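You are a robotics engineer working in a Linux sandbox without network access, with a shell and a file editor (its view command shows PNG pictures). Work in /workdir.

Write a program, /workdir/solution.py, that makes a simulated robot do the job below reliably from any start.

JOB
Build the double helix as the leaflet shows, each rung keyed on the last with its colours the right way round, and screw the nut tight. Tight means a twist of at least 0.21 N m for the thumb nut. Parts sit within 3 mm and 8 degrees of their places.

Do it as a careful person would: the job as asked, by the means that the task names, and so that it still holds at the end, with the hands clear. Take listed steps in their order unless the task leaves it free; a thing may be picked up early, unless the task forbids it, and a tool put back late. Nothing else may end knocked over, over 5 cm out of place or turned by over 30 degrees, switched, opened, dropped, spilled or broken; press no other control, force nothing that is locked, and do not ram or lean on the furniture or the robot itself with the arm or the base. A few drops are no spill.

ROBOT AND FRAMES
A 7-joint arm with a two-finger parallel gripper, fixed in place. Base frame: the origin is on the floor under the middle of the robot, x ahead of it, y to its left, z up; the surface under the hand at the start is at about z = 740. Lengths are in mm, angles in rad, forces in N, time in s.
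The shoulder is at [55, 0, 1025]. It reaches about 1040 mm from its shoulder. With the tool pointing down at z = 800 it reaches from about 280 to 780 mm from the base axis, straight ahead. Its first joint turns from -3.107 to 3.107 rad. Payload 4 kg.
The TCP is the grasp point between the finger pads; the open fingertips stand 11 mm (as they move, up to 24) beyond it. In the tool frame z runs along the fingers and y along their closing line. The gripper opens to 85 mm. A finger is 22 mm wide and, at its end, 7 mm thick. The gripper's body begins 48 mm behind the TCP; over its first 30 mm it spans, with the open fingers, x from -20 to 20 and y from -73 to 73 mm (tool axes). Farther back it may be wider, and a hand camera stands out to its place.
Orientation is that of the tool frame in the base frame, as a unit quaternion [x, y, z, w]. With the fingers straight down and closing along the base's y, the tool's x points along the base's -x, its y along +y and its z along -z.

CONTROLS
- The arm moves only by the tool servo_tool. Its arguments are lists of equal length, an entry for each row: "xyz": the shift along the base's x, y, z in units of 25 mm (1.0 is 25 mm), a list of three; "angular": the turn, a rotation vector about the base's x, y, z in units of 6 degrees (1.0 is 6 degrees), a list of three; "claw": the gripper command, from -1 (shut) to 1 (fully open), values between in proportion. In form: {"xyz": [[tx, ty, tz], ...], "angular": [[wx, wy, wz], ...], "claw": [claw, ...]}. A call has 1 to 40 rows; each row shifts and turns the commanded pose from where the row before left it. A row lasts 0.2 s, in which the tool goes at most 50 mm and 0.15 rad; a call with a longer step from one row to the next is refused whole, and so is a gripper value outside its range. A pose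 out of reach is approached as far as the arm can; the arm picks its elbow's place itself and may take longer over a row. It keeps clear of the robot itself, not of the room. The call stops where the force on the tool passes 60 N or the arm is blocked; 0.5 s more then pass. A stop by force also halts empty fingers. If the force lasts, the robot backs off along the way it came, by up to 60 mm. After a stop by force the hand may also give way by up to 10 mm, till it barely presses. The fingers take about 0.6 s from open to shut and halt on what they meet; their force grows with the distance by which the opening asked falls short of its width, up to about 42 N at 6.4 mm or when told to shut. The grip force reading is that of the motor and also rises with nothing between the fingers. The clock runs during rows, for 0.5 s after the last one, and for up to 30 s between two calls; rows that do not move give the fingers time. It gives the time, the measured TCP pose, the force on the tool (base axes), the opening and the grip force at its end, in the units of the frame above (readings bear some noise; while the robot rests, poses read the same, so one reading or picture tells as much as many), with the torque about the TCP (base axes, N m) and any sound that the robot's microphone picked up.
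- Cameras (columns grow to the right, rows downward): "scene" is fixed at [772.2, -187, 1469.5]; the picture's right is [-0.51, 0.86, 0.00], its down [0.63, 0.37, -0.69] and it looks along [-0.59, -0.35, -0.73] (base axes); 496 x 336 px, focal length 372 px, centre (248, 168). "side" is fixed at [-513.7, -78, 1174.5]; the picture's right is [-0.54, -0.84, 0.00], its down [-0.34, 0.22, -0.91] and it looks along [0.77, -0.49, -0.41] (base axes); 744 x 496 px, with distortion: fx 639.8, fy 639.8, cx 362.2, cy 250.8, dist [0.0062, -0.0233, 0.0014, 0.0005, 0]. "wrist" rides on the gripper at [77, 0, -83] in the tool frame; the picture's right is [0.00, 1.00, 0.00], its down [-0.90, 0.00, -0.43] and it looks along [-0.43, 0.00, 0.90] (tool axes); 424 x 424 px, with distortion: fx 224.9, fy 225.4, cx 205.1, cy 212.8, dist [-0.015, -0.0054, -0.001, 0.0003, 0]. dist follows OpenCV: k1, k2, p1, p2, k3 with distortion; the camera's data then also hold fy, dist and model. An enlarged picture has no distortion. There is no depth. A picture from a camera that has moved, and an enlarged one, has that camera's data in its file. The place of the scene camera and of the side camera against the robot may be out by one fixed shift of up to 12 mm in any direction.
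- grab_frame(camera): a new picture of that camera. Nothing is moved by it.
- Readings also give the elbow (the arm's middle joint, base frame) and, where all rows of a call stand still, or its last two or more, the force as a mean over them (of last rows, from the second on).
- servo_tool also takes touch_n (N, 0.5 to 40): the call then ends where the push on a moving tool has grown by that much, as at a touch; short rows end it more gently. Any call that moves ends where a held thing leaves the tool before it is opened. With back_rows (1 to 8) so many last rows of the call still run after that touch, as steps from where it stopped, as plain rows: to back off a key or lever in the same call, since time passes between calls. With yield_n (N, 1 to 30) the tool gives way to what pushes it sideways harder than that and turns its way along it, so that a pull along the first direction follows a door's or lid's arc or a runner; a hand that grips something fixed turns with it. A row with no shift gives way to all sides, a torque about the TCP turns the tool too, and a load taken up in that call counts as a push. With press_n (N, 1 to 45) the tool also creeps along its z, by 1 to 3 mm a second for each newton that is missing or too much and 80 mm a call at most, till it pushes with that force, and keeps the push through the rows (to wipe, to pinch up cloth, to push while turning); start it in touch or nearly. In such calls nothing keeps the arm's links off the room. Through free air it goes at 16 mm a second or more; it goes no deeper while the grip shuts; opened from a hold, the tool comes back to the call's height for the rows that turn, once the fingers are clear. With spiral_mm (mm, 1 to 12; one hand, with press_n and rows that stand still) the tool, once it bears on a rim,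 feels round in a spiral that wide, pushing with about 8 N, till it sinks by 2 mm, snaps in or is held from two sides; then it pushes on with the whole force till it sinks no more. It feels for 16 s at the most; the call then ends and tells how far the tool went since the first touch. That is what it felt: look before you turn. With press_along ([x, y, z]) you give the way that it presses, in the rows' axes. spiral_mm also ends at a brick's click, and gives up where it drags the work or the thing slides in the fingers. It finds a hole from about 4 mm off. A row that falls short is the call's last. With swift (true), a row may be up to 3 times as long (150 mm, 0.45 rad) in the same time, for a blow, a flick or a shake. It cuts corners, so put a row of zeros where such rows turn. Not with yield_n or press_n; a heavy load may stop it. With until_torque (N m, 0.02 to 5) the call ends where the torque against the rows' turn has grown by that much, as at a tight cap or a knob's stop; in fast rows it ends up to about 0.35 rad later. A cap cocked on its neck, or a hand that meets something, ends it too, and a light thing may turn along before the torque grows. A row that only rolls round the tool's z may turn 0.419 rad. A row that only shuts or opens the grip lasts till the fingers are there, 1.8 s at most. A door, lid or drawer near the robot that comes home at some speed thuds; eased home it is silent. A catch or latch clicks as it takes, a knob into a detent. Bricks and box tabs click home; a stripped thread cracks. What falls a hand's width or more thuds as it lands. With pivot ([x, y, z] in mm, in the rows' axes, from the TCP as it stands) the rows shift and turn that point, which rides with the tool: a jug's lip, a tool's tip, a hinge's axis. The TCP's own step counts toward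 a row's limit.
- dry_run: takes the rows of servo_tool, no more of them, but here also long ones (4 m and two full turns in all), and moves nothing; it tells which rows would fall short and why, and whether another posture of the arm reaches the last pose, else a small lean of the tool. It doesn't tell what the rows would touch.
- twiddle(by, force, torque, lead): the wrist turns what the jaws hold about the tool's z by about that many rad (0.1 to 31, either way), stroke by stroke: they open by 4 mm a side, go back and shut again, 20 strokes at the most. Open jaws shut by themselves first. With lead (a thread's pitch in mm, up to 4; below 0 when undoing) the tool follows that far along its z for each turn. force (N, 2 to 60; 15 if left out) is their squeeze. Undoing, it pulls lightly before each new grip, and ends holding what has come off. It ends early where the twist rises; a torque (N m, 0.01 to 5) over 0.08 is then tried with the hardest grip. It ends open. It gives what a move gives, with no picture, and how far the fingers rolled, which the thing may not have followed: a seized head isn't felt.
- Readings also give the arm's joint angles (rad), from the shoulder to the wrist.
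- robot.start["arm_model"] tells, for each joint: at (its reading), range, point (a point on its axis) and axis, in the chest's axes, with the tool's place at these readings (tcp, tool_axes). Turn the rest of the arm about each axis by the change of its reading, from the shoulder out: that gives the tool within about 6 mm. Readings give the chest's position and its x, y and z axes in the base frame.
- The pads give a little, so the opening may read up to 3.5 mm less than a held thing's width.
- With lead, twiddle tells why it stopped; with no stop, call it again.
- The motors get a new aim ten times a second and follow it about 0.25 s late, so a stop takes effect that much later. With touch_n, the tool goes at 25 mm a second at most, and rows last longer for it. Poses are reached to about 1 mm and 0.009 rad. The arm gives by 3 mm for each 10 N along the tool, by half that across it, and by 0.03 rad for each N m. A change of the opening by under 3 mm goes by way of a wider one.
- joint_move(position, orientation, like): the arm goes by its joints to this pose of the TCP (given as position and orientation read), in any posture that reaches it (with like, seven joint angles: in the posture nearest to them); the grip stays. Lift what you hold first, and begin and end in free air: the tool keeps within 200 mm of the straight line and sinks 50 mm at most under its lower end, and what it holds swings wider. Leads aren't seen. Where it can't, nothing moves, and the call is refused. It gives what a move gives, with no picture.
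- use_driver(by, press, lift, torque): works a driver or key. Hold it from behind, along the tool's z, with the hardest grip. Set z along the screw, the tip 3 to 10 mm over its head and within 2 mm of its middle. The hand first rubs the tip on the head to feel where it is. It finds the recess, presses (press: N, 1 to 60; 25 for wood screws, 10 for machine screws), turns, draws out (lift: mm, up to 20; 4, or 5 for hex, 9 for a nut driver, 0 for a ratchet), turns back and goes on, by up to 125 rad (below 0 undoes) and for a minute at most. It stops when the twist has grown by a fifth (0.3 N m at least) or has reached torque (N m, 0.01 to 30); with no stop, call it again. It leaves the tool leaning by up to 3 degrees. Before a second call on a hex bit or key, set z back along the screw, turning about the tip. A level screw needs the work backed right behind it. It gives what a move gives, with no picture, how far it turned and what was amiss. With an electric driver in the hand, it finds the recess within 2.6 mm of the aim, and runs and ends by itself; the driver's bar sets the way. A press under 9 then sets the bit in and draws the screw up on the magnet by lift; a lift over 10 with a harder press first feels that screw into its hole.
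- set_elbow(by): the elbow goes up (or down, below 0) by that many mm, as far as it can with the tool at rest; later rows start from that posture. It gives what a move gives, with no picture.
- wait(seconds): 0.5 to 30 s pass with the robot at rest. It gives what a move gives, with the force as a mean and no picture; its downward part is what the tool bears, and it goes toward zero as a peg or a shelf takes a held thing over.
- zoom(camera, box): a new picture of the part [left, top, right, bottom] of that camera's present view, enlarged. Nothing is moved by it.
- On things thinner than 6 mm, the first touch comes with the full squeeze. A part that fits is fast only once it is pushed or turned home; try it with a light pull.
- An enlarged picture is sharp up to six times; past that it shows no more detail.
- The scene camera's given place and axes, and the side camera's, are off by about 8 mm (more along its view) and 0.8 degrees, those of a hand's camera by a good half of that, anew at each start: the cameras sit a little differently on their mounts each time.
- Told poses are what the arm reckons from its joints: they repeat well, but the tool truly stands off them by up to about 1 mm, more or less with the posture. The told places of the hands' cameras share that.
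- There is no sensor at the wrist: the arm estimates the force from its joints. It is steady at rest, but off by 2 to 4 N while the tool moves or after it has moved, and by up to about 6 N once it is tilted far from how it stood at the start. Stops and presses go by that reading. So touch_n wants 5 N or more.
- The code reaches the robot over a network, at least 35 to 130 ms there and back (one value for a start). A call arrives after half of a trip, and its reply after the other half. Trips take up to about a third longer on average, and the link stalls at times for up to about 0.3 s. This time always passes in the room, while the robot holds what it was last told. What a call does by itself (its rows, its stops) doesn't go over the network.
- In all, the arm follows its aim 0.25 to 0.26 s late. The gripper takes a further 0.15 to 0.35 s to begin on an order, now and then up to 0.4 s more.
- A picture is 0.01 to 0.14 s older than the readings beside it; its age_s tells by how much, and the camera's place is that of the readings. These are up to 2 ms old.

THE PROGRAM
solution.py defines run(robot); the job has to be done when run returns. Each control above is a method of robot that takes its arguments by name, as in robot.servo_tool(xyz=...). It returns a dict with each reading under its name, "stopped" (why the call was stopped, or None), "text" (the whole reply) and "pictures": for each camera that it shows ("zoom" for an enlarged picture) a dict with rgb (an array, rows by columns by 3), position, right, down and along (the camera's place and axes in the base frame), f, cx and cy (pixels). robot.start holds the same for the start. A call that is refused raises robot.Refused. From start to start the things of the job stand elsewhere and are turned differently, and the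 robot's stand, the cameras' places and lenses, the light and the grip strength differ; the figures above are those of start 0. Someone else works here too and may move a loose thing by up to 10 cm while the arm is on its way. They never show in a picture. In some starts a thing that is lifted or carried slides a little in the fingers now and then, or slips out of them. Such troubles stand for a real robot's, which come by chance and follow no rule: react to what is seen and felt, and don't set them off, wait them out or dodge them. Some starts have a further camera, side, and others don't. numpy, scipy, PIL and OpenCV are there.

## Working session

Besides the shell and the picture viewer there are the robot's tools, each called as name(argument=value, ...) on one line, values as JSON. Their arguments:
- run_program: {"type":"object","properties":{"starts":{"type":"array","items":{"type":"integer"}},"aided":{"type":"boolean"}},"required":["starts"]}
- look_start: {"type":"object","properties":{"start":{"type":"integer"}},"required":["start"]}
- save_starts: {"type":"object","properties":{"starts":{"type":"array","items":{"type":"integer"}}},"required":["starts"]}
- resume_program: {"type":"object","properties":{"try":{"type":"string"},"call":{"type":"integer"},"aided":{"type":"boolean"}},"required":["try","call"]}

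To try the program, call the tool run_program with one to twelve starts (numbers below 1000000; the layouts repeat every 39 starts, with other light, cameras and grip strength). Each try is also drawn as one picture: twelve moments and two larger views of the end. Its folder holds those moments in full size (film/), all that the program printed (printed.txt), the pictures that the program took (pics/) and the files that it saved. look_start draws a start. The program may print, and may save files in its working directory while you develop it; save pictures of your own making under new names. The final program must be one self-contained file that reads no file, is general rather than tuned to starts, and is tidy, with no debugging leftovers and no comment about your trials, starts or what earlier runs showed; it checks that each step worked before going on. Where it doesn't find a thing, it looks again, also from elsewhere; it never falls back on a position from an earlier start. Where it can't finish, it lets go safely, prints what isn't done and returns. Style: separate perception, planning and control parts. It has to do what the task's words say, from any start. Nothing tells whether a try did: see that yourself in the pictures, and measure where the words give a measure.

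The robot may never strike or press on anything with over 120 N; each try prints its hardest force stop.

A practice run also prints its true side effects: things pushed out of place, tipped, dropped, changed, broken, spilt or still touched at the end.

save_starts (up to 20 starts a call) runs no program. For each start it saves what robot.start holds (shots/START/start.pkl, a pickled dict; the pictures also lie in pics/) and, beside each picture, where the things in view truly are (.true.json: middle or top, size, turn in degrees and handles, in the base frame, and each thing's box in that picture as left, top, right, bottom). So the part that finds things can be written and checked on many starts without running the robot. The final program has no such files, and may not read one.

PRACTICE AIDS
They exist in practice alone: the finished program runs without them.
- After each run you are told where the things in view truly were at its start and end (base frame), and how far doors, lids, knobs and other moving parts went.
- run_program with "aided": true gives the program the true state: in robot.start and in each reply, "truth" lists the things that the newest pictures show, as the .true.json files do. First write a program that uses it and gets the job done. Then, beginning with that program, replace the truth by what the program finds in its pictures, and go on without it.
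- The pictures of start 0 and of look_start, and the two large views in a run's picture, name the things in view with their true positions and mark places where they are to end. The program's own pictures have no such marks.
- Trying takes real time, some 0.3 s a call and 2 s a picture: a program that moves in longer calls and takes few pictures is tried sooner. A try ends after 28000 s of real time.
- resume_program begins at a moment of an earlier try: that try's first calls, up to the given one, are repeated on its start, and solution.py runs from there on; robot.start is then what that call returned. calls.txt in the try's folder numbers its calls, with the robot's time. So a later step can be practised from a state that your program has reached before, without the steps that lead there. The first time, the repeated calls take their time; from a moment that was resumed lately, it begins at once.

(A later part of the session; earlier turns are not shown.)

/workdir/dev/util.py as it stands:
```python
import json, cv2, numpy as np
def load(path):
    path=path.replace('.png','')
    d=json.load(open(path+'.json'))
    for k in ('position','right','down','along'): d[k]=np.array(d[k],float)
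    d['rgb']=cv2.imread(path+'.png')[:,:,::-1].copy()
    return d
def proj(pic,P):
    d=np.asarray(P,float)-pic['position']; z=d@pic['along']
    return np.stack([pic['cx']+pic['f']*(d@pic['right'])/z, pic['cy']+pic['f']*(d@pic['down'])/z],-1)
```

```bash
cd /workdir; cat src/i_job.py
```

```text
# --------------------------------------------------------------------------
# Control: the steps of the job
# --------------------------------------------------------------------------

SNUG, TIGHT = 0.3, 0.38     # N m: the nut is run down to the first twist and checked with the second
ALOFT = 370.0               # the height over the table from which nothing is in the arm's way
MOST_STEPS = 200
MOST_SETBACKS = 12          # in a row, without another part going on


class Setback(Exception):
    """A step did not work out; the message tells what was seen or felt."""


class Builder:
    """Does the job step by step. Each step is checked; after a setback it frees the hand and looks anew."""

    def __init__(self, robot):
        self.mishaps = (Setback, robot.Refused, ValueError, cv2.error)
        self.hand = Hand(robot)
        self.eyes = Eyes(robot, self.hand)
        self.reach = Reach(robot.start)
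        self.scene = Scene()
        self.look = Lookout(self.eyes, self.scene)
        self.middle = self.first_glance()
        self.views, self.inspected = [], []  # the last survey's pictures, and its closer looks: (place, things)
        self.doubtful = []                  # places where a part could not be taken
        self.held = self.load = None        # the part in the fingers and its pose in the tool frame
        self.threaded = None                # the kind of a part that may be on the rod, but is not yet proven
        self.stale = True                   # whether the table has to be looked over again
        self.tight = False

    # ---- moving about

    def way_to(self, goal):
        hand, load = self.hand, self.load if self.held is not None and self.held.kind != "nut" else None
        legs = route(self.scene, self.reach, hand.aim, hand.roll, goal, hand.opening, load)
        return legs and stretches(self.scene, legs, hand.opening, load)

    def travel(self, goal):
        """Go to a pose. Leaning the hand steeply swings the elbow down, so that is raised before the hand sinks."""
        if goal.tilt > STEEP and not in_line(self.hand.pose, goal):
            self.move_to(self.reach.eased(goal, 0))
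            self.hand.raise_elbow()
            trace("elbow", self.hand)
        self.move_to(goal)

    def move_to(self, goal):
        """Go to a pose by a clear route. An arm that has wound itself up is set right high over the table."""
        hand = self.hand
        for attempt in range(3):
            if hand.wound_up and (attempt or goal.tilt > STEEP):
                self.go_aloft()
            if hand.wound_up and hand.pose.p[2] > self.scene.table + ALOFT:
                hand.change_posture(self.reach.easy_joints(hand.pose))
                trace("unwound", hand)
            runs = self.way_to(goal)
            if runs is None:
                raise Setback("there is no clear way for the hand")
            arrived = self.pass_along(runs)
            hand.settle()
            trace("travel", arrived, hand, self.reach.posture(goal))
            self.check_grip()
            if arrived:
                return
        raise Setback("the hand did not get where it was sent")

    def pass_along(self, runs):
        """Follow a route with an eye on the stand; back out if it has been moved or the hand meets something."""
        hand, passed = self.hand, [self.hand.pose]
        for watch, poses in runs:
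            if watch and self.look.stand_has_moved():
                self.go_aloft()
                raise Setback("the stand has been moved")
            passed += poses
            if not hand.follow(poses):
                if not hand.pushed:
                    return False
                here = np.argmin([pose.gap(hand.pose)[0] for pose in passed])
                hand.follow(passed[:here][::-1][:4], 20)
                self.go_aloft()
                raise Setback("the hand met something on its way")
        return True

    def go_aloft(self):
        self.rise(max(self.scene.table + ALOFT + 20 - self.hand.aim.p[2], 0))

    def rise(self, by):
        self.hand.go(self.reach.within(self.hand.aim.raised(by)))

    # ---- finding things

    def first_glance(self):
        """The bearing of the work from the shoulder, as the fixed camera shows it."""
        view, ahead = self.eyes.frame("scene"), self.hand.pose.p
        found = [(pose, q) for _, pose, q in find_rungs(view, TABLE_Z, ahead, 850)]
        places = [pose.p for pose, q in found + find_stand(view, TABLE_Z, ahead, 850) if q > 0.6] or [ahead]
        facing = bearing(ahead - self.reach.shoulder)
        sides = [wrap(bearing(p - self.reach.shoulder) - facing) for p in places]
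        return facing + float(np.mean(np.percentile(sides, (10, 90))))

    def survey(self):
        """Look over the table, from more and more places until nothing is missing."""
        scene, look, hand = self.scene, self.look, self.hand
        side = 1 if wrap(bearing(hand.pose.p - self.reach.shoulder) - self.middle) > 0 else -1
        doubtful = self.doubtful + [t.middle for t in scene.things if t.fallen]
        self.views, self.inspected, stands, nut = [], [], [], None
        for pose in viewpoints(self.reach, scene.table, self.middle, side):
            self.travel(pose)
            if hand.opening < 80:
                hand.open_to(85)
            view = self.eyes.frame()
            self.views.append(view)
            stands += look.stands(view, view.pose.p, 400)
            nut = nut or look.nut(view, view.pose.p, 400)
            stand, q = max(stands, key=lambda f: f[1], default=(None, 0))
            if q >= SURE and (scene.stand is None or np.linalg.norm(stand.p - scene.stand.p) > 12):
                scene.stand = Pose.flat((*stand.p[:2], scene.table), stand.yaw)
            if len(self.views) >= 4 and scene.stand is not None:
                if len(self.views) == 4 or scene.leaflet is None:
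                    look.leaflet([*self.views[1:], self.eyes.frame("scene")])
                scene.things = [nut] if nut else []
                unsure = look.take_stock(self.views)
                if self.eyes.calibrated:
                    self.clear_up(doubtful, unsure + [scene.stand.p])
                if not scene.missing():
                    break
        if scene.stand is None:
            raise Setback("the stand is not to be seen")
        scene.mark_ground(self.reach.shoulder)
        look.begin_watch()
        self.stale, self.doubtful = False, []

    def clear_up(self, doubtful, unsure):
        """Inspect the places where something went amiss and, while a part is missing, those where it may lie."""
        scene = self.scene
        for place, things in self.inspected:
            scene.correct(place, things)
        for k, place in enumerate(doubtful + unsure):
            settled = [p for p, _ in self.inspected] + [t.middle for _, things in self.inspected for t in things]
            if (k < len(doubtful) or scene.missing()) and all(np.linalg.norm((p - place)[:2]) > 25 for p in settled):
                self.inspected.append((place, self.inspect(place)))

    def inspect(self, place):
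        """Look at a place from all round and note what lies there, whichever way up."""
        scene, views = self.scene, []
        for pose in inspection_poses(scene, self.reach, place):
            self.travel(pose)
            views.append(self.eyes.close_up((*place[:2], scene.table + 15), 110, self.look.screens()))
            if len(views) >= 3:
                things = self.look.from_all_round(views, place)
                scene.correct(place, things)
                if not scene.missing():
                    break
        return things

    def calibrate(self):
        """Find the wrist camera's true place from views of the stand from all sides."""
        sightings = []
        for pose in calibration_poses(self.reach, self.scene.stand):
            self.travel(pose)
            sightings += filter(None, [self.look.stand()])
        if len(sightings) < 4:
            raise Setback("the stand was not seen from all sides")
        mount, stand, misses = calibrate(sightings, self.scene.stand)
        if max(misses) > 0.7 and len(sightings) > 4:
            del sightings[int(np.argmax(misses))]
            mount, stand, misses = calibrate(sightings, self.scene.stand)
        trace("mount", mount, stand, misses)
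        if max(misses) > 0.7:
            raise Setback("the views of the stand do not agree")
        self.eyes.mount, self.eyes.calibrated = mount, True
        self.scene.stand, self.scene.table = stand, stand.p[2]
        for view in self.views:
            view.mount = mount
        self.look.leaflet(self.views[1:])
        self.look.take_stock(self.views)
        self.look.begin_watch()

    # ---- taking and putting down

    def lost_hold(self):
        return self.held is not None and self.hand.opening < self.held.width(self.load) - 6

    def check_grip(self):
        if self.lost_hold():
            raise Setback(f"the fingers have closed: the {self.held.name} is out of them")

    def measure_load(self):
        self.check_grip()
        load = self.look.held(self.held, self.load)
        if load is None:
            raise Setback(f"the {self.held.name} is not seen in the fingers")
        self.load = load

    def grasp(self, part, grip):
        """Come down on a part that has just been measured, and shut the fingers on it."""
        hand = self.hand
        hand.steer(short_of(part, grip, 28), 20)
        hand.steer(short_of(part, grip, 24))
        if not hand.feel(grip, 6, 10):
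            hand.go(short_of(part, hand.aim, 40))
            raise Setback(f"the fingers met something over the {part.name}")
        hand.shut()
        trace("shut", hand)
        load = hand.pose.inv() @ part.pose
        if abs(hand.opening - part.width(load)) > 3.5:
            raise Setback(f"the fingers did not close on the {part.name}")
        self.held, self.load = part, load

    def take(self, thing, colour):
        """Pick a part up from the table; a rung, if it can be, by its arm of that colour."""
        scene, reach, hand = self.scene, self.reach, self.hand
        self.doubtful, way = [thing.middle], best_grip(scene, reach, thing, colour)
        for _ in range(3):
            if way.grip is None:
                raise Setback(f"there is no way for the hand to take the {thing.name}")
            hand.open_to(way.opening)
            self.travel(reach.within(short_of(thing, way.grip, HOVER)))
            self.look.neighbours(thing.pose.p)
            if not self.look.measure(thing):
                raise Setback(f"the {thing.name} is not as it was seen")
            way = best_grip(scene, reach, thing, colour, hand.pose)
            if way.grip is not None and lined_up(reach, thing, way, hand.pose):
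                break
        else:
            raise Setback(f"no way of taking the {thing.name} holds at a closer look")
        if abs(hand.opening - way.opening) > 3:
            hand.open_to(way.opening)
        self.grasp(Thing(way.kind, thing.by_arm(way.kind), thing.fallen), way.grip)
        scene.things, self.doubtful = [t for t in scene.things if t is not thing], []
        if thing.fallen:
            scene.tried.append(self.load)
        hand.go(short_of(thing, way.grip, HOVER if thing.fallen else 30), 10)
        self.measure_load()

    def place_for(self, colour, keep_off):
        """A spot for the held part, its pose over that spot when it is let go, and the tool's pose above it."""
        for rest in rests_to_try(self.scene, self.held, self.load):
            release, again = rest @ self.load.inv(), next_grip(self.held, rest, colour)
            spot = free_spot(self.scene, self.reach, self.held, release, again, self.hand.pose.p, keep_off)
            over = spot and self.reach.within(spot.raised(HOVER) @ release)
            if over and self.way_to(over):
                return spot, rest, over
        raise Setback(f"there is no room to lay the {self.held.name} down")

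    def put_down(self, colour=None, keep_off=()):
        """Lay the held part on a bare place of the table where it can be taken for the rod, by that arm."""
        hand, part = self.hand, self.held
        for _ in range(3):
            spot, rest, over = self.place_for(colour or part.kind, keep_off)
            self.travel(over)
            planned, self.load = self.load, self.look.held(part, self.load) or self.load
            if self.load.near(planned, 3, 0.07):
                break
        goal, upright = spot @ rest @ self.load.inv(), rest.slant < 0.1
        hand.steer(goal.raised(35), 25)
        hand.feel(goal.raised(-1.5 * upright), 4, 7)
        self.check_grip()
        trace("put", hand, np.degrees(rest.slant), (spot @ rest).inv() @ hand.pose @ self.load)
        flat = upright and (hand.pose @ self.load).p[2] < self.scene.table + 3
        laid = Thing(part.kind, spot if flat else hand.pose @ self.load, fallen=not flat)
        hand.open_to(part.opening if upright else part.width(self.load) + LETTING_GO)
        self.scene.things.append(laid)
        self.held, self.stale = None, self.stale or not flat
        for pose in way_off(self.reach, laid, hand.aim):
            hand.go(pose, 6 if laid.fallen else 25)

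    def free_hand(self):
        """After a setback: take a part that is still held off the rod and lay it down, and come clear."""
        hand = self.hand
        if self.lost_hold():
            self.held = None
        on_rod = self.held is not None and self.threaded and self.height() < ROD_TOP + 10
        if on_rod and not hand.feel(hand.aim.raised(ROD_TOP + 25 - self.height()), 5, 20):
            self.check_grip()
            self.held = None
        if self.held is not None:
            if self.threaded:
                self.rise(max(ROD_TOP + 60 - self.height(), 0))
            self.threaded = None
            self.put_down()
        elif hand.claw == -1:
            hand.open_to(max(hand.opening + 10, 24))
            self.rise(45)

    # ---- the stand

    def measure_stand(self):
        """Measure the stand from above, with an empty hand."""
        self.hand.open_to(RUNG_OPENING)
        self.travel(calibration_poses(self.reach, self.scene.stand)[2])
        if self.look.stand() is None:
            raise Setback("the stand is not where it was")

    def shift_stand(self):
        """Slide the stand by its rod to where the hand can work on it, first clearing its way."""
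        scene, hand = self.scene, self.hand
        self.measure_stand()
        goal = stand_place(scene, self.reach)
        trace("shift stand", scene.stand, goal)
        if goal is None:
            raise Setback("there is no place for the stand where the hand can work on it")
        shift = goal.p - scene.stand.p
        way = [(Drum(80, 0, 60), scene.stand.shifted(s * shift)) for s in (0.5, 1)]
        for thing in scene.things:
            if any(solid.distance(at.inv()(thing.pose(thing.spine))).min() < 12 for solid, at in way):
                self.take(thing, thing.kind)
                self.put_down(keep_off=way)
                return
        grip = rod_grip(scene, self.reach, shift)
        if grip is None:
            raise Setback("there is no way for the hand to take the stand")
        self.travel(self.reach.within(grip @ Pose(-UP * 45)))
        hand.steer(grip @ Pose(-UP * 30))
        if not hand.feel(grip, 5, 8):
            raise Setback("the fingers met something at the rod")
        hand.shut()
        trace("rod", hand)
        if abs(hand.opening - 8) > 3.5:
            raise Setback("the fingers did not close on the rod")
        hand.go(grip.shifted(shift), 3)
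        trace("rod there", hand)
        hand.open_to(RUNG_OPENING)
        scene.stand = scene.stand.shifted((hand.pose.p - grip.p) * (1, 1, 0))
        hand.go(hand.aim @ Pose(-UP * 45))
        self.measure_stand()

    # ---- onto the rod

    def height(self):
        """How high the held part is on the stand."""
        return (self.hand.pose @ self.load).p[2] - self.scene.stand.p[2]

    def over_tip(self, place):
        """Bring the held part just over the rod's tip. `place(z)` is its pose at that height of the stand."""
        hand, scene = self.hand, self.scene
        for _ in range(3):
            before = scene.stand
            self.travel(self.reach.within(place(ROD_TOP + LOOK) @ self.load.inv()))
            self.measure_load()
            if self.look.stand([(self.held.model, hand.pose @ self.load)]) is None:
                raise Setback("the stand is not where it was")
            if scene.stand.gap(before)[0] < 10:
                break
            if not stand_is_workable(scene, self.reach):
                raise Setback("the stand has moved out of the hand's reach")
        self.threaded = self.held.kind
        for heights in ((22, 12), (7, 3)):
            if not fit_for_rod(self.held, self.load):
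                raise Setback(f"the {self.held.name} has slid in the fingers")
            for height in heights:
                hand.steer(place(ROD_TOP + height) @ self.load.inv())
            if height > 3:
                self.measure_load()
        trace("over tip", hand, place(ROD_TOP + 3).inv() @ hand.pose @ self.load)

    def thread(self, place, depth, force):
        """Set the held part on the rod, its underside at least `depth` below the tip."""
        for _ in range(3):
            self.over_tip(place)
            self.hand.feel(place(ROD_TOP - depth - 4) @ self.load.inv(), 3, force)
            self.measure_load()
            trace("threaded", self.hand, self.height())
            if self.height() < ROD_TOP - depth:
                return
            self.hand.go(self.hand.aim.raised(25), 10)
        raise Setback(f"the {self.held.name} does not go onto the rod")

    # ---- the rungs

    def lower_rung(self, place):
        """Carry the rung down the rod until its slot is over the keys below."""
        hand, bottom = self.hand, seat(self.scene.levels).p[2]
        ease = np.zeros(3)
        for _ in range(5):
            through = hand.feel(place(bottom + 8).shifted(ease) @ self.load.inv(), 5, 14)
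            trace("slide", hand, self.height())
            self.measure_load()
            if through:
                break
            ease += np.clip(0.15 * np.array(hand.reply["force"]), -0.6, 0.6) * (1, 1, 0)
            hand.go(place(self.height() + 2).shifted(ease) @ self.load.inv(), 3)
        else:
            raise Setback("the rung sticks on the rod")
        for yaw in (0, 0.05, -0.05, 0.11, -0.11):
            turned = Pose.flat((0, 0, 0), yaw) @ self.load.inv()
            hand.go(place(bottom + 6) @ turned, 3)
            hand.feel(place(bottom - 2) @ turned, 2, 7)
            self.measure_load()
            trace("seat", hand, self.height() - bottom)
            if self.height() < bottom + 1.5:
                return
        raise Setback("the rung does not go down over the keys")

    def make_room(self):
        """Move a part away that keeps the hand from the next rung. One that is missing may be on the rod."""
        pair, colour = in_the_way(self.scene, self.reach), STRAND[self.scene.levels]
        if pair is None:
            self.threaded = colour if self.scene.missing() else None
            raise Setback(f"no {colour} and {PARTNER[colour]} rung is within reach")
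        blocker, thing = pair
        self.take(blocker, blocker.kind)
        self.put_down(keep_off=[(Drum(120, 0, 60), Pose(thing.middle))])

    def add_rung(self):
        """Put the next rung on, or first lay it down so that it can be held by the right arm."""
        scene, level = self.scene, self.scene.levels
        choice = choose_rung(scene, self.reach)
        if choice is None:
            self.make_room()
            return
        rung, colour = choice
        trace("level", level, colour, rung.pose)
        self.take(rung, colour)
        if self.held.kind != colour or not fit_for_rod(self.held, self.load):
            self.put_down(colour)
            return

        def place(z):
            return scene.stand @ Pose.flat(UP * z, strand_end(level, colour).yaw)

        self.thread(place, 8, 10)
        self.lower_rung(place)
        self.leave_rung()

    def leave_rung(self):
        """Let go on the rod. The fingers open only a little, since one of them is close to the rung's peg."""
        self.hand.open_to(ARM_WIDTH + 5)
        self.held = None
        self.hand.go(self.hand.aim.raised(45), 12)

    def find_on_rod(self):
        """The rung of the next level if it is on the rod; looked for from the end it was held by, then the other."""
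        scene, hand = self.scene, self.hand
        for colour in (self.threaded, PARTNER[self.threaded]):
            over = (strand_end(scene.levels, colour) @ RUNG_GRIP).raised(45)
            if (scene.stand @ over).gap(hand.pose)[0] > 12:
                if np.isinf(thread_cost(scene, self.reach, scene.levels, colour)):
                    continue
                self.measure_stand()
                self.travel(scene.stand @ over)
            rung = self.look.on_rod(scene.stand @ strand_end(scene.levels, colour))
            if rung is not None:
                return rung
        self.threaded = None
        raise Setback("no rung is seen in its place on the rod")

    def check_rung(self):
        """Count the rung that went onto the rod if it sits in its place; else set it straight or take it off."""
        scene, hand = self.scene, self.hand
        for tolerance in (0.024, 0.036, 0.08):
            rung = self.find_on_rod()
            ends = [Thing(kind, rung.by_arm(kind)) for kind in rung.ends]
            part = min(ends, key=lambda end: carry_cost(scene, self.reach, end.pose))
            home = scene.stand @ strand_end(scene.levels, part.kind)
            seated = self.threaded in rung.ends and part.pose.near(home, 2, 0.25)
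            if seated and abs(wrap(part.pose.yaw - home.yaw)) < tolerance:
                scene.levels, scene.tried, self.threaded = scene.levels + 1, [], None
                hand.go(hand.aim.shifted(30 * heading(hand.aim.yaw)))
                return
            hand.open_to(24)
            self.travel((part.pose @ RUNG_GRIP).raised(45))
            self.grasp(part, part.pose @ RUNG_GRIP)
            if not seated:
                break
            self.threaded = part.kind
            self.measure_load()
            hand.go(Pose.flat((hand.pose @ self.load).p, home.yaw) @ self.load.inv(), 3)
            self.leave_rung()
        raise Setback("the rung does not sit in its place")

    # ---- the nut

    def add_nut(self):
        """Set the nut on the rod's tip and start it on the thread."""
        scene, hand = self.scene, self.hand
        nut = next((t for t in scene.things if t.kind == "nut"), None)
        if nut is None:
            self.threaded = "nut"
            raise Setback("the nut is not to be seen on the table")
        self.take(nut, "nut")
        if not fit_for_rod(self.held, self.load):
            self.put_down()
            return
        yaw = bearing(scene.stand.p - self.reach.shoulder) - self.load.inv().yaw
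        self.thread(lambda z: Pose.flat(scene.stand.p + UP * z, yaw), 4.5, 6)
        hand.twiddle(2 * np.pi, SNUG)
        self.held = None

    def screw_nut(self):
        """Run the nut down and tighten it, setting the fingers true to it before each call."""
        scene, hand = self.scene, self.hand
        upright = nut_grip(bearing(scene.stand.p - self.reach.shoulder))
        if hand.pose.gap(Pose(scene.stand(UP * (ROD_TOP + 16)), hand.pose.R))[0] > 12:
            hand.open_to(NUT_OPENING)
            self.travel(self.reach.within(upright.shifted(scene.stand(UP * (ROD_TOP + 25)))))
        last, firm = np.inf, False
        for _ in range(12):
            nut = self.look.nut_on_rod()
            if nut is None:
                self.threaded = None
                raise Setback("the nut is not seen on the rod")
            height = nut.p[2] - scene.stand.p[2]
            seated = height < NUT_SEAT + 0.8
            trace("nut", height, hand)
            if firm and height > last - 0.3 and not seated:
                hand.twiddle(-np.pi / 2, SNUG)
            axes = tool_axes(hand.pose.yaw)
            hand.steer(Pose(nut.p + upright.p, axes), 5)
            check = firm and seated
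            firm, last = hand.twiddle(0.5 if check else 12, TIGHT if check else SNUG), height
            if check and firm:
                self.tight = True
                self.rise(90)
                return
        raise Setback("the nut does not come tight")

    # ---- the whole

    def step(self):
        """Do what is due next."""
        scene = self.scene
        if self.held is not None or self.hand.claw == -1:
            self.free_hand()
        elif self.threaded == "nut":
            self.screw_nut()
        elif self.threaded:
            self.check_rung()
        elif self.stale:
            self.survey()
        elif not self.eyes.calibrated:
            self.calibrate()
        elif (tangled := choose_tangled(scene, self.reach)) is not None:
            self.take(tangled, tangled.kind)
            self.put_down()
        elif not stand_is_workable(scene, self.reach):
            self.shift_stand()
        elif scene.levels < len(STRAND):
            self.add_rung()
        else:
            self.add_nut()

    def build(self):
        setbacks = 0
        for _ in range(MOST_STEPS):
            levels = self.scene.levels
            try:
                self.step()
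            except self.mishaps as setback:
                print(f"Setback: {setback}.")
                self.stale, setbacks = True, setbacks + 1
            if self.scene.levels > levels:
                setbacks = 0
            if self.tight or setbacks > MOST_SETBACKS:
                break

    def stop(self):
        """Let go safely and come clear."""
        try:
            self.free_hand()
        except self.mishaps:
            if self.held is not None:
                self.hand.feel(self.hand.aim.raised(self.scene.table + 27 - self.hand.aim.p[2]), 5, 7)
            self.hand.open_to(self.hand.opening + 12)
        self.rise(80)


def run(robot):
    builder = Builder(robot)
    builder.build()
    if builder.tight:
        print("Done: all rungs sit in their places and the nut is tight.")
    else:
        builder.stop()
        print(f"Not done: {len(STRAND) - builder.scene.levels} rungs are not in place and the nut is not tight.")
```

```bash
cd /workdir; sed -n 295,365p src/g_plan.py; cat dev/t42.py; awk 'length>120' src/*.py
```

```text
            away = np.array([[sum(np.multiply(pose.gap(end), (1, 100))) for end in (start, goal)] for pose in poses])
            wanted = np.minimum((ends - 6 + 0.1 * away).min(1), 22)
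            spare = (scene.clearance(reach, poses, opening, load, without) - wanted).min()
            if spare >= 0:
                return legs
            best = max(best, (spare, legs), key=lambda way: way[0])
    return best[1]


def stretches(scene, legs, opening, load):
    """A route as (watch, poses) pairs. Where a stand that was moved could be met, they are short and to be watched."""
    poses = [pose for leg in legs for pose in leg + leg[-1:]]
    runs, body = [(False, [])], hand_body(opening, load)
    for pose in poses:
        watch, run = runs[-1]
        exposed = scene.stand is not None and (
            Drum(115, 0, ROD_TOP - 10).distance((scene.stand.inv() @ pose)(body.centres)) < body.radii).any()
        if exposed and (not watch or np.linalg.norm(pose.p - run[0].p) > 100):
            runs.append((True, []))
        runs[-1][1].append(pose)
    return [(watch, run) for watch, run in runs if run]


# --------------------------------------------------------------------------
# Planning: which part next, and by which end
# --------------------------------------------------------------------------

RUNG_GRIP = rung_grip()
LOOK = 45.0                 # height of a held part over the rod's tip when the stand is measured
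DETOUR = 6.0                # the cost of putting a part down and taking it anew
TIPPING = np.radians(52)    # a part that is let go at a smaller slant comes to lie upright

Way = collections.namedtuple("Way", "cost kind grip opening")   # kind: the end that is held; grip: the tool's pose


def pick_cost(scene, reach, thing, grip, opening=None):
    return pose_cost(scene, reach, [grip, reach.within(grip.raised(HOVER))], opening or thing.opening, (thing,))


def ways_to_take(reach, thing, colour):
    """Ways to take a part that lies upright; one that does not suit the rod costs a detour."""
    if thing.kind == "nut":
        grips = [(lean, thing.pose @ nut_grip(flat, lean))
                 for flat in np.radians(np.arange(15, 360, 30)) for lean in (0, -0.2, -0.4, -0.55)]
        return [Way(0.1 * abs(reach.posture(grip)[3]) + (DETOUR - lean) * (lean < 0), "nut", grip, NUT_OPENING)
                for lean, grip in grips]
    return [Way(0, colour, thing.by_arm(colour) @ RUNG_GRIP, RUNG_OPENING)] + [
        Way(DETOUR + abs(lean - LEAN) + 0.5 * k, kind, thing.by_arm(kind) @ rung_grip(lean) @ roll, RUNG_OPENING)
        for kind in thing.ends for lean in (LEAN, 0, -LEAN) for k, roll in enumerate((Pose(), HALF_TURN))]


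def short_of(thing, grip, distance):
    """A pose on the hand's way to a grip: from above, or along the fingers for a fallen part."""
    return grip.shifted(distance * (-grip.R[:, 2] if thing.fallen else UP))


def way_off(reach, thing, release):
    """The poses by which the hand leaves a part. A finger under it is drawn out level, or it would roll it back."""
    _, closing, pointing = release.R[2]
    if abs(closing) < 0.4:
        return [reach.within(short_of(thing, release, HOVER))]
    clear = release @ Pose(22 * np.array([0, np.clip(pointing / closing, -0.7, 0.7), -1]))
    return [clear, reach.within(short_of(thing, clear, HOVER))]


def awkward_cost(scene, reach, thing, grip, opening):
    """The cost of a grip that may even brush other things."""
    poses = [short_of(thing, grip, d) for d in (0, 12, 30)] + [reach.within(short_of(thing, grip, HOVER))]
    gap = scene.clearance(reach, poses, opening, without=(thing, "table"), exact=True).min()
    cost = np.inf if gap < -3 else max(reach.strain(pose) for pose in poses) + max(1 - gap / 6, 0) + max(-gap, 0)
    if np.isfinite(cost) and grip.tilt > STEEP:
exec(open('/workdir/dev/boot.py').read())
import re
_g=glob.glob
glob.glob=lambda p:_g(re.sub(r'(04\d_start\d+)\*',r'\1',p))
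for st,i in ((2,136),(3,96),(5,154),(7,112),(11,161)):
    run=f'046_start{st}'
    reach=Reach(pickle.load(open(f'/workdir/shots/{st}/start.pkl','rb')))
    look,name,(part,ld)=restore(run,i); scene=look.scene; hand=look.eyes.hand
    ld=look.held(part,ld)
    for rest in rests_to_try(scene,part,ld):
        t=time.time()
        release,again=rest@ld.inv(),next_grip(part,rest,part.kind)
        spot=free_spot(scene,reach,part,release,again,hand.pose.p)
        over=spot and reach.within(spot.raised(HOVER)@release)
        ok=spot and route(scene,reach,hand.aim,hand.roll,over,hand.opening,ld)
        print(st,'slant %.0f tilt %.0f again %.0f'%tuple(np.degrees([rest.slant,release.tilt,again.tilt])),'none' if spot is None else fmt(spot)+('ok' if ok else 'NOROUTE'),'%.1fs'%(time.time()-t), spot and pick_cost(scene,reach,part,spot@again), spot and over.tilt>STEEP and in_line(reach.eased(over,0),over))
    print('   start clearance',scene.clearance(reach,[hand.aim]+reach.easing(hand.aim),hand.opening,ld).round(0))
    look,name,(thing,)=restore(run,i-1); scene=look.scene; thing=min(scene.things,key=lambda t:t.pose.gap(thing.pose)[0])
    t=time.time(); w=best_grip(scene,reach,thing,thing.kind); print('   grip',w.cost,w.grip and fmt(w.grip),'%.1fs'%(time.time()-t))
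        trace("afar", q, pose and (view.on_plane(view.project(pose(UP * 12)), scene.table + 12) - scene.stand.p - (0 if self.bias is None else self.bias))[:2])
```

```bash
cd /workdir; ls runs | grep 047; cat dev/boot.py; grep -n "held\|put\|measure\|Setback" runs/047_start7/trace.txt | sed -n 1,200p | cut -c1-200 | tail -90
```

```text
047_start0
047_start1
047_start11
047_start12
047_start13
047_start14
047_start2
047_start3
047_start5
047_start6
047_start7
047_start9
import sys,glob,json,pickle,time
sys.path.insert(0,'/workdir/dev')
from util import load
for _f in sorted(glob.glob('/workdir/src/*.py')): exec(compile(open(_f).read(),_f,'exec'))
exec(open('/workdir/dev/dbg.py').read())
def draw(view,S,pose,k=1,im=None,col=(0,0,255)):
    if im is None: im=cv2.resize(view.rgb[:,:,::-1].astype(np.uint8),None,fx=k,fy=k,interpolation=cv2.INTER_CUBIC)
    P,_=visible_outline(S,pose.inv()(view.pose.p)); P=pose(P); P=P[view.shows(P)]
    for u in view.project(P): cv2.circle(im,tuple(np.round((u+.5)*k*8-4).astype(int)),9,col,-1,cv2.LINE_AA,3)
    return im
def truth(i):
    T={}
    for f in glob.glob(f'/workdir/shots/{i}/pics/*.true.json'):
        for t in json.load(open(f))['things']: T[(t['name'],tuple(t['centre']))]=t
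    return list(T.values())
def pics_of(run):
    return [f for f in sorted(glob.glob(f'/workdir/runs/{run}*/pics/*.png'),key=lambda f:int(f.split('/')[-1].split('_')[0])) if '/000_' not in f]
class Replay:
    """fake robot that hands out the recorded pictures from an index on"""
    def __init__(s,run,k):
        s.files=pics_of(run); s.k=k; s.used=[]
        st=int(glob.glob(f'/workdir/runs/{run}*')[0].split('start')[-1])
        s.start=pickle.load(open('/workdir/shots/0/start.pkl','rb'))
        s.first=load((glob.glob(f'/workdir/runs/{run}*/pics/000_wrist.png') or [f for f in s.files if 'wrist' in f])[0])
    def next(s,key):
        f=s.files[s.k]; s.k+=1; s.used.append(f)
        assert (key=='zoom')==('zoom' in f),(key,f)
        return {'pictures':{key:load(f)}}
    def grab_frame(s,camera): return s.next(camera)
    def zoom(s,camera,box): return s.next('zoom')
def restore(run,i):
    sn=pickle.load(open(glob.glob(f'/workdir/runs/{run}*/snaps.pkl')[0],'rb'))[i]
    rob=Replay(run,sn['pic']); hand=Hand(rob); eyes=Eyes(rob,hand); eyes.first=View(rob.first); scene=Scene()
    def dec(x):
        k=x[0]
        if k=='P': return Pose(x[1],x[2])
        if k=='T': return Thing(x[1],dec(x[2]),*x[3:])
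        if k=='S': return globals()[x[1]]
        if k=='L': return [dec(y) for y in x[1]]
        if k=='V': return View(load(rob.files[x[1]]),dec(x[2]),[(finger_screens(x[4],1 if sn['cal'] else 9),dec(x[3]))] if x[3] else [])
        return x[1]
    for k in ('stand','leaflet','things'): setattr(scene,k,dec(sn[k]))
    scene.table,scene.levels=sn['table'],sn['levels']
    for k in ('spread','ground'): setattr(scene,k,None if sn[k] is None else ConvexHull(sn[k]))
    eyes.mount,eyes.calibrated=dec(sn['mount']),sn['cal']
    hand.pose,hand.aim,hand.roll,hand.opening=dec(sn['pose']),dec(sn['aim']),sn['roll'],sn['opening']
    look=Lookout(eyes,scene); args=dec(sn['args'])
    return look,sn['name'],args
172:#128 neighbours #129 measure measure fallen green 0.74 <43.6 -531.9 754.2|-86.1 -6.5 128.3>
174:#130 held held 0.82 27.50 <-25.0 11.3 32.5|88.9 16.3 -0.5>
180:#135 held held 0.84 28.50 <-24.1 11.4 33.4|89.3 16.5 -0.7>
181:!! t462 <-114.7 -586.2 782.3|-46.1 -0.2 -106.2> e[-0.1  0.6  0.1] F[0.1, -0.7, 1.7] o0.0 j[-1.4  1.2  0.3  1.   0.5  1.3 -0.6] stopped in row 9: the held thing left the tool; the commanded pose is
182:Setback the fingers have closed: the green and blue rung is out of them
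187:#139 nut #140 measure measure nut 0.92 <-0.2 0.3 -0.5|0.0 0.0 8.7> 0.00
192:#143 neighbours #144 measure measure nut 0.94 <-0.1 -0.1 0.6|0.0 0.0 0.2> 0.00
194:#145 held held 1.00 40.00 <-4.4 -0.1 29.0|22.4 -6.1 -75.5>
200:#150 held held 0.96 38.96 <-4.6 0.1 29.3|22.3 -6.1 -75.3>
201:put t526 <33.2 -589.5 768.8|0.4 51.6 154.5> e[-0.3  0.2  0.6] F[-0.9, 0.1, 0.6] o30.8 j[-2.1  1.1 -0.1  1.5 -1.1  1.  -0.7]   74.74 <-0.1 0.5 0.5|0.0 -0.1 0.1>
211:#156 neighbours #157 measure measure fallen nut 0.98 <51.3 -599.6 755.0|71.3 64.1 -116.6>
213:#158 held held 0.98 66.00 <11.5 -0.3 15.1|-33.0 -68.0 39.0>
221:#167 held held 0.99 67.50 <11.6 -0.3 15.1|-31.6 -68.3 37.2>
222:put t596 <24.6 -433.1 760.9|-0.1 -62.8 -168.0> e[ 0.3 -0.   2. ] F[-2.8, -0.9, 5.1] o30.1 j[-0.8  1.1  0.3  1.8  0.9  1.  -2.8]   168.05 <-0.7 -0.0 -1.9|-0.0 0.1 -0.2>
247:#180 neighbours #181 measure measure green 0.87 <-0.3 -0.1 0.2|-0.1 -0.0 0.0> 0.98
249:#182 held held 0.86 43.50 <-20.7 -0.2 37.6|-0.1 20.0 -0.4>
251:#183 held held 0.86 43.50 <-21.0 -0.2 37.7|0.0 20.0 -0.2>
254:#185 held held 0.90 48.60 <-21.4 0.1 37.7|-0.2 19.9 -0.2>
256:#186 held held 0.89 48.50 <-21.2 -0.2 37.7|-0.1 20.0 -0.2>
259:#187 held held 0.87 40.00 <-21.1 -0.3 37.9|0.6 20.1 -0.0>
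260:#188 held held 0.80 31.50 <-21.2 -0.4 38.0|0.7 20.1 -0.0>
266:#192 neighbours #193 measure measure red 0.96 <-0.5 0.1 0.3|-0.1 0.0 0.1> 1.00
268:#194 held held 0.94 56.00 <-21.0 0.5 38.3|-0.1 19.8 -0.1>
272:#199 held held 0.94 55.00 <-20.9 0.1 37.8|0.1 19.9 0.0>
275:#201 held held 0.94 56.00 <-21.3 0.2 37.8|-0.0 19.9 -0.1>
277:#202 held held 0.91 51.00 <-21.3 -0.1 37.9|0.0 19.9 -0.0>
280:#203 held held 0.92 44.50 <-21.2 0.0 37.9|-0.2 19.8 -0.1>
281:#204 held held 0.92 46.00 <-21.2 0.1 38.0|-0.2 19.9 -0.1>
289:#212 neighbours #213 measure measure red 0.93 <0.5 0.1 0.4|0.0 0.0 -0.0> 0.98
291:#214 held held 0.92 60.50 <-12.9 -0.3 50.4|0.6 30.0 -0.2>
294:#217 held held 0.95 59.50 <-13.1 0.1 50.6|0.5 30.0 -0.3>
295:put t782 <346.4 -464.5 777.3|-0.8 29.9 59.5> e[ 0.5 -0.1  1.4] F[-1.1, -0.6, 4.1] o14.0 j[-0.7  0.8  0.1  1.7  0.8  0.6  1.1]   0.00 <0.2 -0.6 -0.1|-0.0 -0.0 0.1>
298:#218 neighbours #219 measure measure red 0.97 <0.4 -0.1 0.3|0.1 0.0 0.0> 1.00
300:#220 held held 0.90 50.00 <-21.3 -0.2 38.9|-0.2 19.6 0.3>
302:#221 held held 0.87 45.50 <-20.6 0.2 38.0|-0.2 19.9 0.0>
305:#223 held held 0.87 47.00 <-21.4 0.1 38.6|-0.3 19.7 -0.2>
307:#224 held held 0.87 45.63 <-21.4 -0.4 39.1|0.3 19.6 -0.1>
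310:#225 held held 0.89 42.50 <-21.5 0.2 38.4|0.1 19.6 -0.2>
311:#226 held held 0.82 34.68 <-21.1 0.1 39.0|-0.4 19.7 -0.2>
317:#230 neighbours #231 measure measure green 0.24 <5.3 -0.2 -2.8|0.0 0.0 -1.9> 0.00
318:Setback: the green and blue rung is not as it was seen.
340:#242 neighbours #243 measure measure fallen green 0.79 <-130.1 -557.9 763.9|-22.9 7.1 -95.7>
342:#244 held held 0.89 30.50 <-28.1 0.2 17.3|-0.1 19.0 -0.4>
347:#251 held held 0.87 50.00 <-27.8 0.2 21.1|0.3 24.0 -0.1>
350:#254 held held 0.82 25.14 <-27.9 1.5 21.4|-1.6 23.9 -2.0>
351:put t959 <317.1 -506.8 778.7|24.3 12.7 -52.3> e[-0.2 -0.1 -0.2] F[-0.7, -0.5, 3.2] o14.0 j[-1.2  1.2  0.2  0.9 -0.5  1.5  0.5]   155.35 <-0.0 0.1 0.2|0.2 0.1 0.3>
371:#267 neighbours #268 measure measure fallen green 0.86 <305.7 -476.9 763.8|-22.6 7.3 118.5>
373:#269 held held 0.84 21.16 <27.6 0.1 19.3|0.4 20.1 -180.0>
376:#272 held held 0.89 25.50 <27.9 -0.0 18.9|0.2 20.2 -179.9>
377:put t1052 <318.2 -506.1 777.3|-19.9 -11.1 127.1> e[ 0.7 -0.4  0.1] F[0.7, -0.2, 1.0] o14.0 j[-1.   1.2  0.7  1.  -0.9  1.6 -2.5]   158.39 <0.7 -0.2 0.2|-0.3 0.1 -0.2>
398:#287 neighbours #288 measure measure fallen green 0.81 <304.1 -477.7 763.9|-22.8 7.1 120.5>
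400:#289 held held 0.80 23.50 <-28.8 1.2 18.0|-0.9 18.8 -1.7>
403:#292 held held 0.82 44.00 <-28.7 -0.3 18.9|0.3 19.9 0.0>
404:put t1146 <317.1 -506.2 776.9|19.1 11.7 -53.5> e[-0.9  0.3 -0.3] F[-0.5, -0.8, 2.1] o14.0 j[-1.   1.1  0.5  1.  -0.7  1.5  0.6]   159.50 <-0.8 0.6 -0.0|-0.1 -0.1 0.1>
425:#305 neighbours #306 measure measure fallen green 0.88 <302.8 -477.4 763.8|-22.6 7.3 120.5>
427:#307 held held 0.88 24.50 <28.0 -0.3 18.7|0.5 20.1 -179.9>
430:#310 held held 0.88 24.00 <27.8 -0.0 18.4|0.4 20.1 -179.9>
431:put t1243 <316.8 -505.2 776.7|-19.9 -11.1 126.8> e[-0.7  0.2 -0.2] F[-0.8, 0.4, 3.0] o14.0 j[-1.2  1.1  0.2  1.  -0.4  1.4 -2.7]   158.28 <-0.6 0.5 -0.0|-0.2 0.1 0.0>
452:#325 neighbours #326 measure measure fallen green 0.80 <303.9 -476.8 764.1|-22.8 7.0 120.8>
454:#327 held held 0.85 27.50 <-28.7 1.0 18.2|-0.8 18.7 -1.4>
457:#330 held held 0.84 27.34 <-28.7 1.2 18.8|-1.1 18.7 -1.7>
458:put t1336 <317.9 -506.0 777.8|20.1 11.1 -55.0> e[-0.1  0.3 -0.1] F[0.3, -1.0, 1.5] o14.0 j[-1.3  1.1 -0.1  1.  -0.2  1.3  0.3]   159.51 <-0.3 0.1 0.1|-0.2 0.0 -0.1>
479:#341 neighbours #342 measure measure fallen green 0.86 <305.6 -476.9 764.2|-22.3 7.1 118.5>
481:#343 held held 0.71 18.50 <26.4 -11.0 32.7|86.9 5.6 179.9>
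486:#346 held held 0.81 29.75 <25.3 -10.5 35.2|88.5 14.1 179.1>
492:#351 held held 0.82 19.50 <24.6 -10.6 36.7|89.1 14.8 180.0>
493:put t1481 <-49.3 -404.0 776.6|-60.0 -0.5 -73.7> e[-0.3  0.1  1.9] F[-0.3, -0.5, 5.1] o10.1 j[-0.8  1.1  0.5  2.1  1.2  0.6 -1.4]   30.50 <0.1 -0.8 2.4|0.3 0.7 0.3>
509:#361 neighbours #362 measure measure green 0.94 <0.4 0.1 0.3|0.0 0.0 0.1> 1.00
511:#363 held held 0.88 46.00 <-21.5 0.1 38.0|-0.3 20.0 0.4>
514:#366 held held 0.79 36.50 <-21.6 0.1 38.1|-0.5 20.0 -0.1>
517:#368 held held 0.85 42.85 <-21.0 0.1 37.6|-0.4 20.1 -0.0>
519:#369 held held 0.88 47.00 <-21.2 0.1 37.7|-0.5 20.1 -0.1>
522:#370 held held 0.85 39.00 <-21.6 0.4 37.5|-0.4 20.1 -0.1>
523:#371 held held 0.91 45.00 <-21.1 0.4 37.7|-0.4 20.1 -0.1>
527:#373 neighbours #374 measure measure fallen nut 0.99 <6.0 -434.4 759.2|0.1 -0.0 3.5>
529:#375 held held 1.00 68.00 <-5.5 -0.3 10.7|-21.9 -20.7 -130.8>
534:#378 held held 1.00 68.00 <-5.9 -0.3 10.6|-22.1 -20.5 -130.6>
535:put t1614 <33.0 -464.9 766.1|-0.9 -60.0 31.4> e[-0.3 -0.1  0.1] F[0.4, -0.9, 4.0] o30.8 j[-2.   1.3 -0.   0.9 -0.5  1.8  2.6]   89.70 <-0.0 0.1 -0.4|0.1 0.2 -0.2>
538:#380 nut #381 measure measure nut 0.33 <1.4 0.1 -0.9|0.0 0.0 22.5> 0.00
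540:#382 nut #383 measure measure nut 0.35 <-5.2 -9.0 -0.4|0.0 0.0 102.1> 0.00
551:#390 neighbours #391 measure measure fallen nut 0.95 <38.6 -462.8 755.1|78.1 52.5 115.9>
553:#392 held held 1.00 67.00 <11.6 0.0 17.2|-74.8 -58.1 88.6>
559:#397 held held 0.99 66.00 <11.4 0.2 17.2|-75.4 -57.8 89.4>
560:put t1704 <-21.0 -434.8 767.7|0.3 48.7 9.8> e[-0.1 -0.5  1.4] F[-0.8, -1.2, 2.8] o30.4 j[-1.3  0.9 -0.1  1.9  1.2  1.   0.3]   41.69 <-0.6 0.7 1.2|-0.2 -0.1 0.1>
564:#402 nut #403 measure measure nut 0.91 <0.2 -0.0 0.3|-0.0 0.0 -3.6> 0.00
576:#407 neighbours #408 measure measure nut 0.95 <0.0 0.2 0.4|0.0 -0.0 -1.2> 0.00
578:#409 held held 0.98 44.00 <0.5 -0.0 26.7|0.3 -0.5 -105.2>
580:#410 held held 1.00 46.00 <0.2 0.0 26.1|0.6 -0.6 -105.3>
583:#412 held held 1.00 46.00 <0.0 0.2 26.8|0.6 -0.5 -105.3>
585:#413 held held 0.99 45.00 <0.3 -0.1 26.0|0.7 -0.3 -105.3>
```

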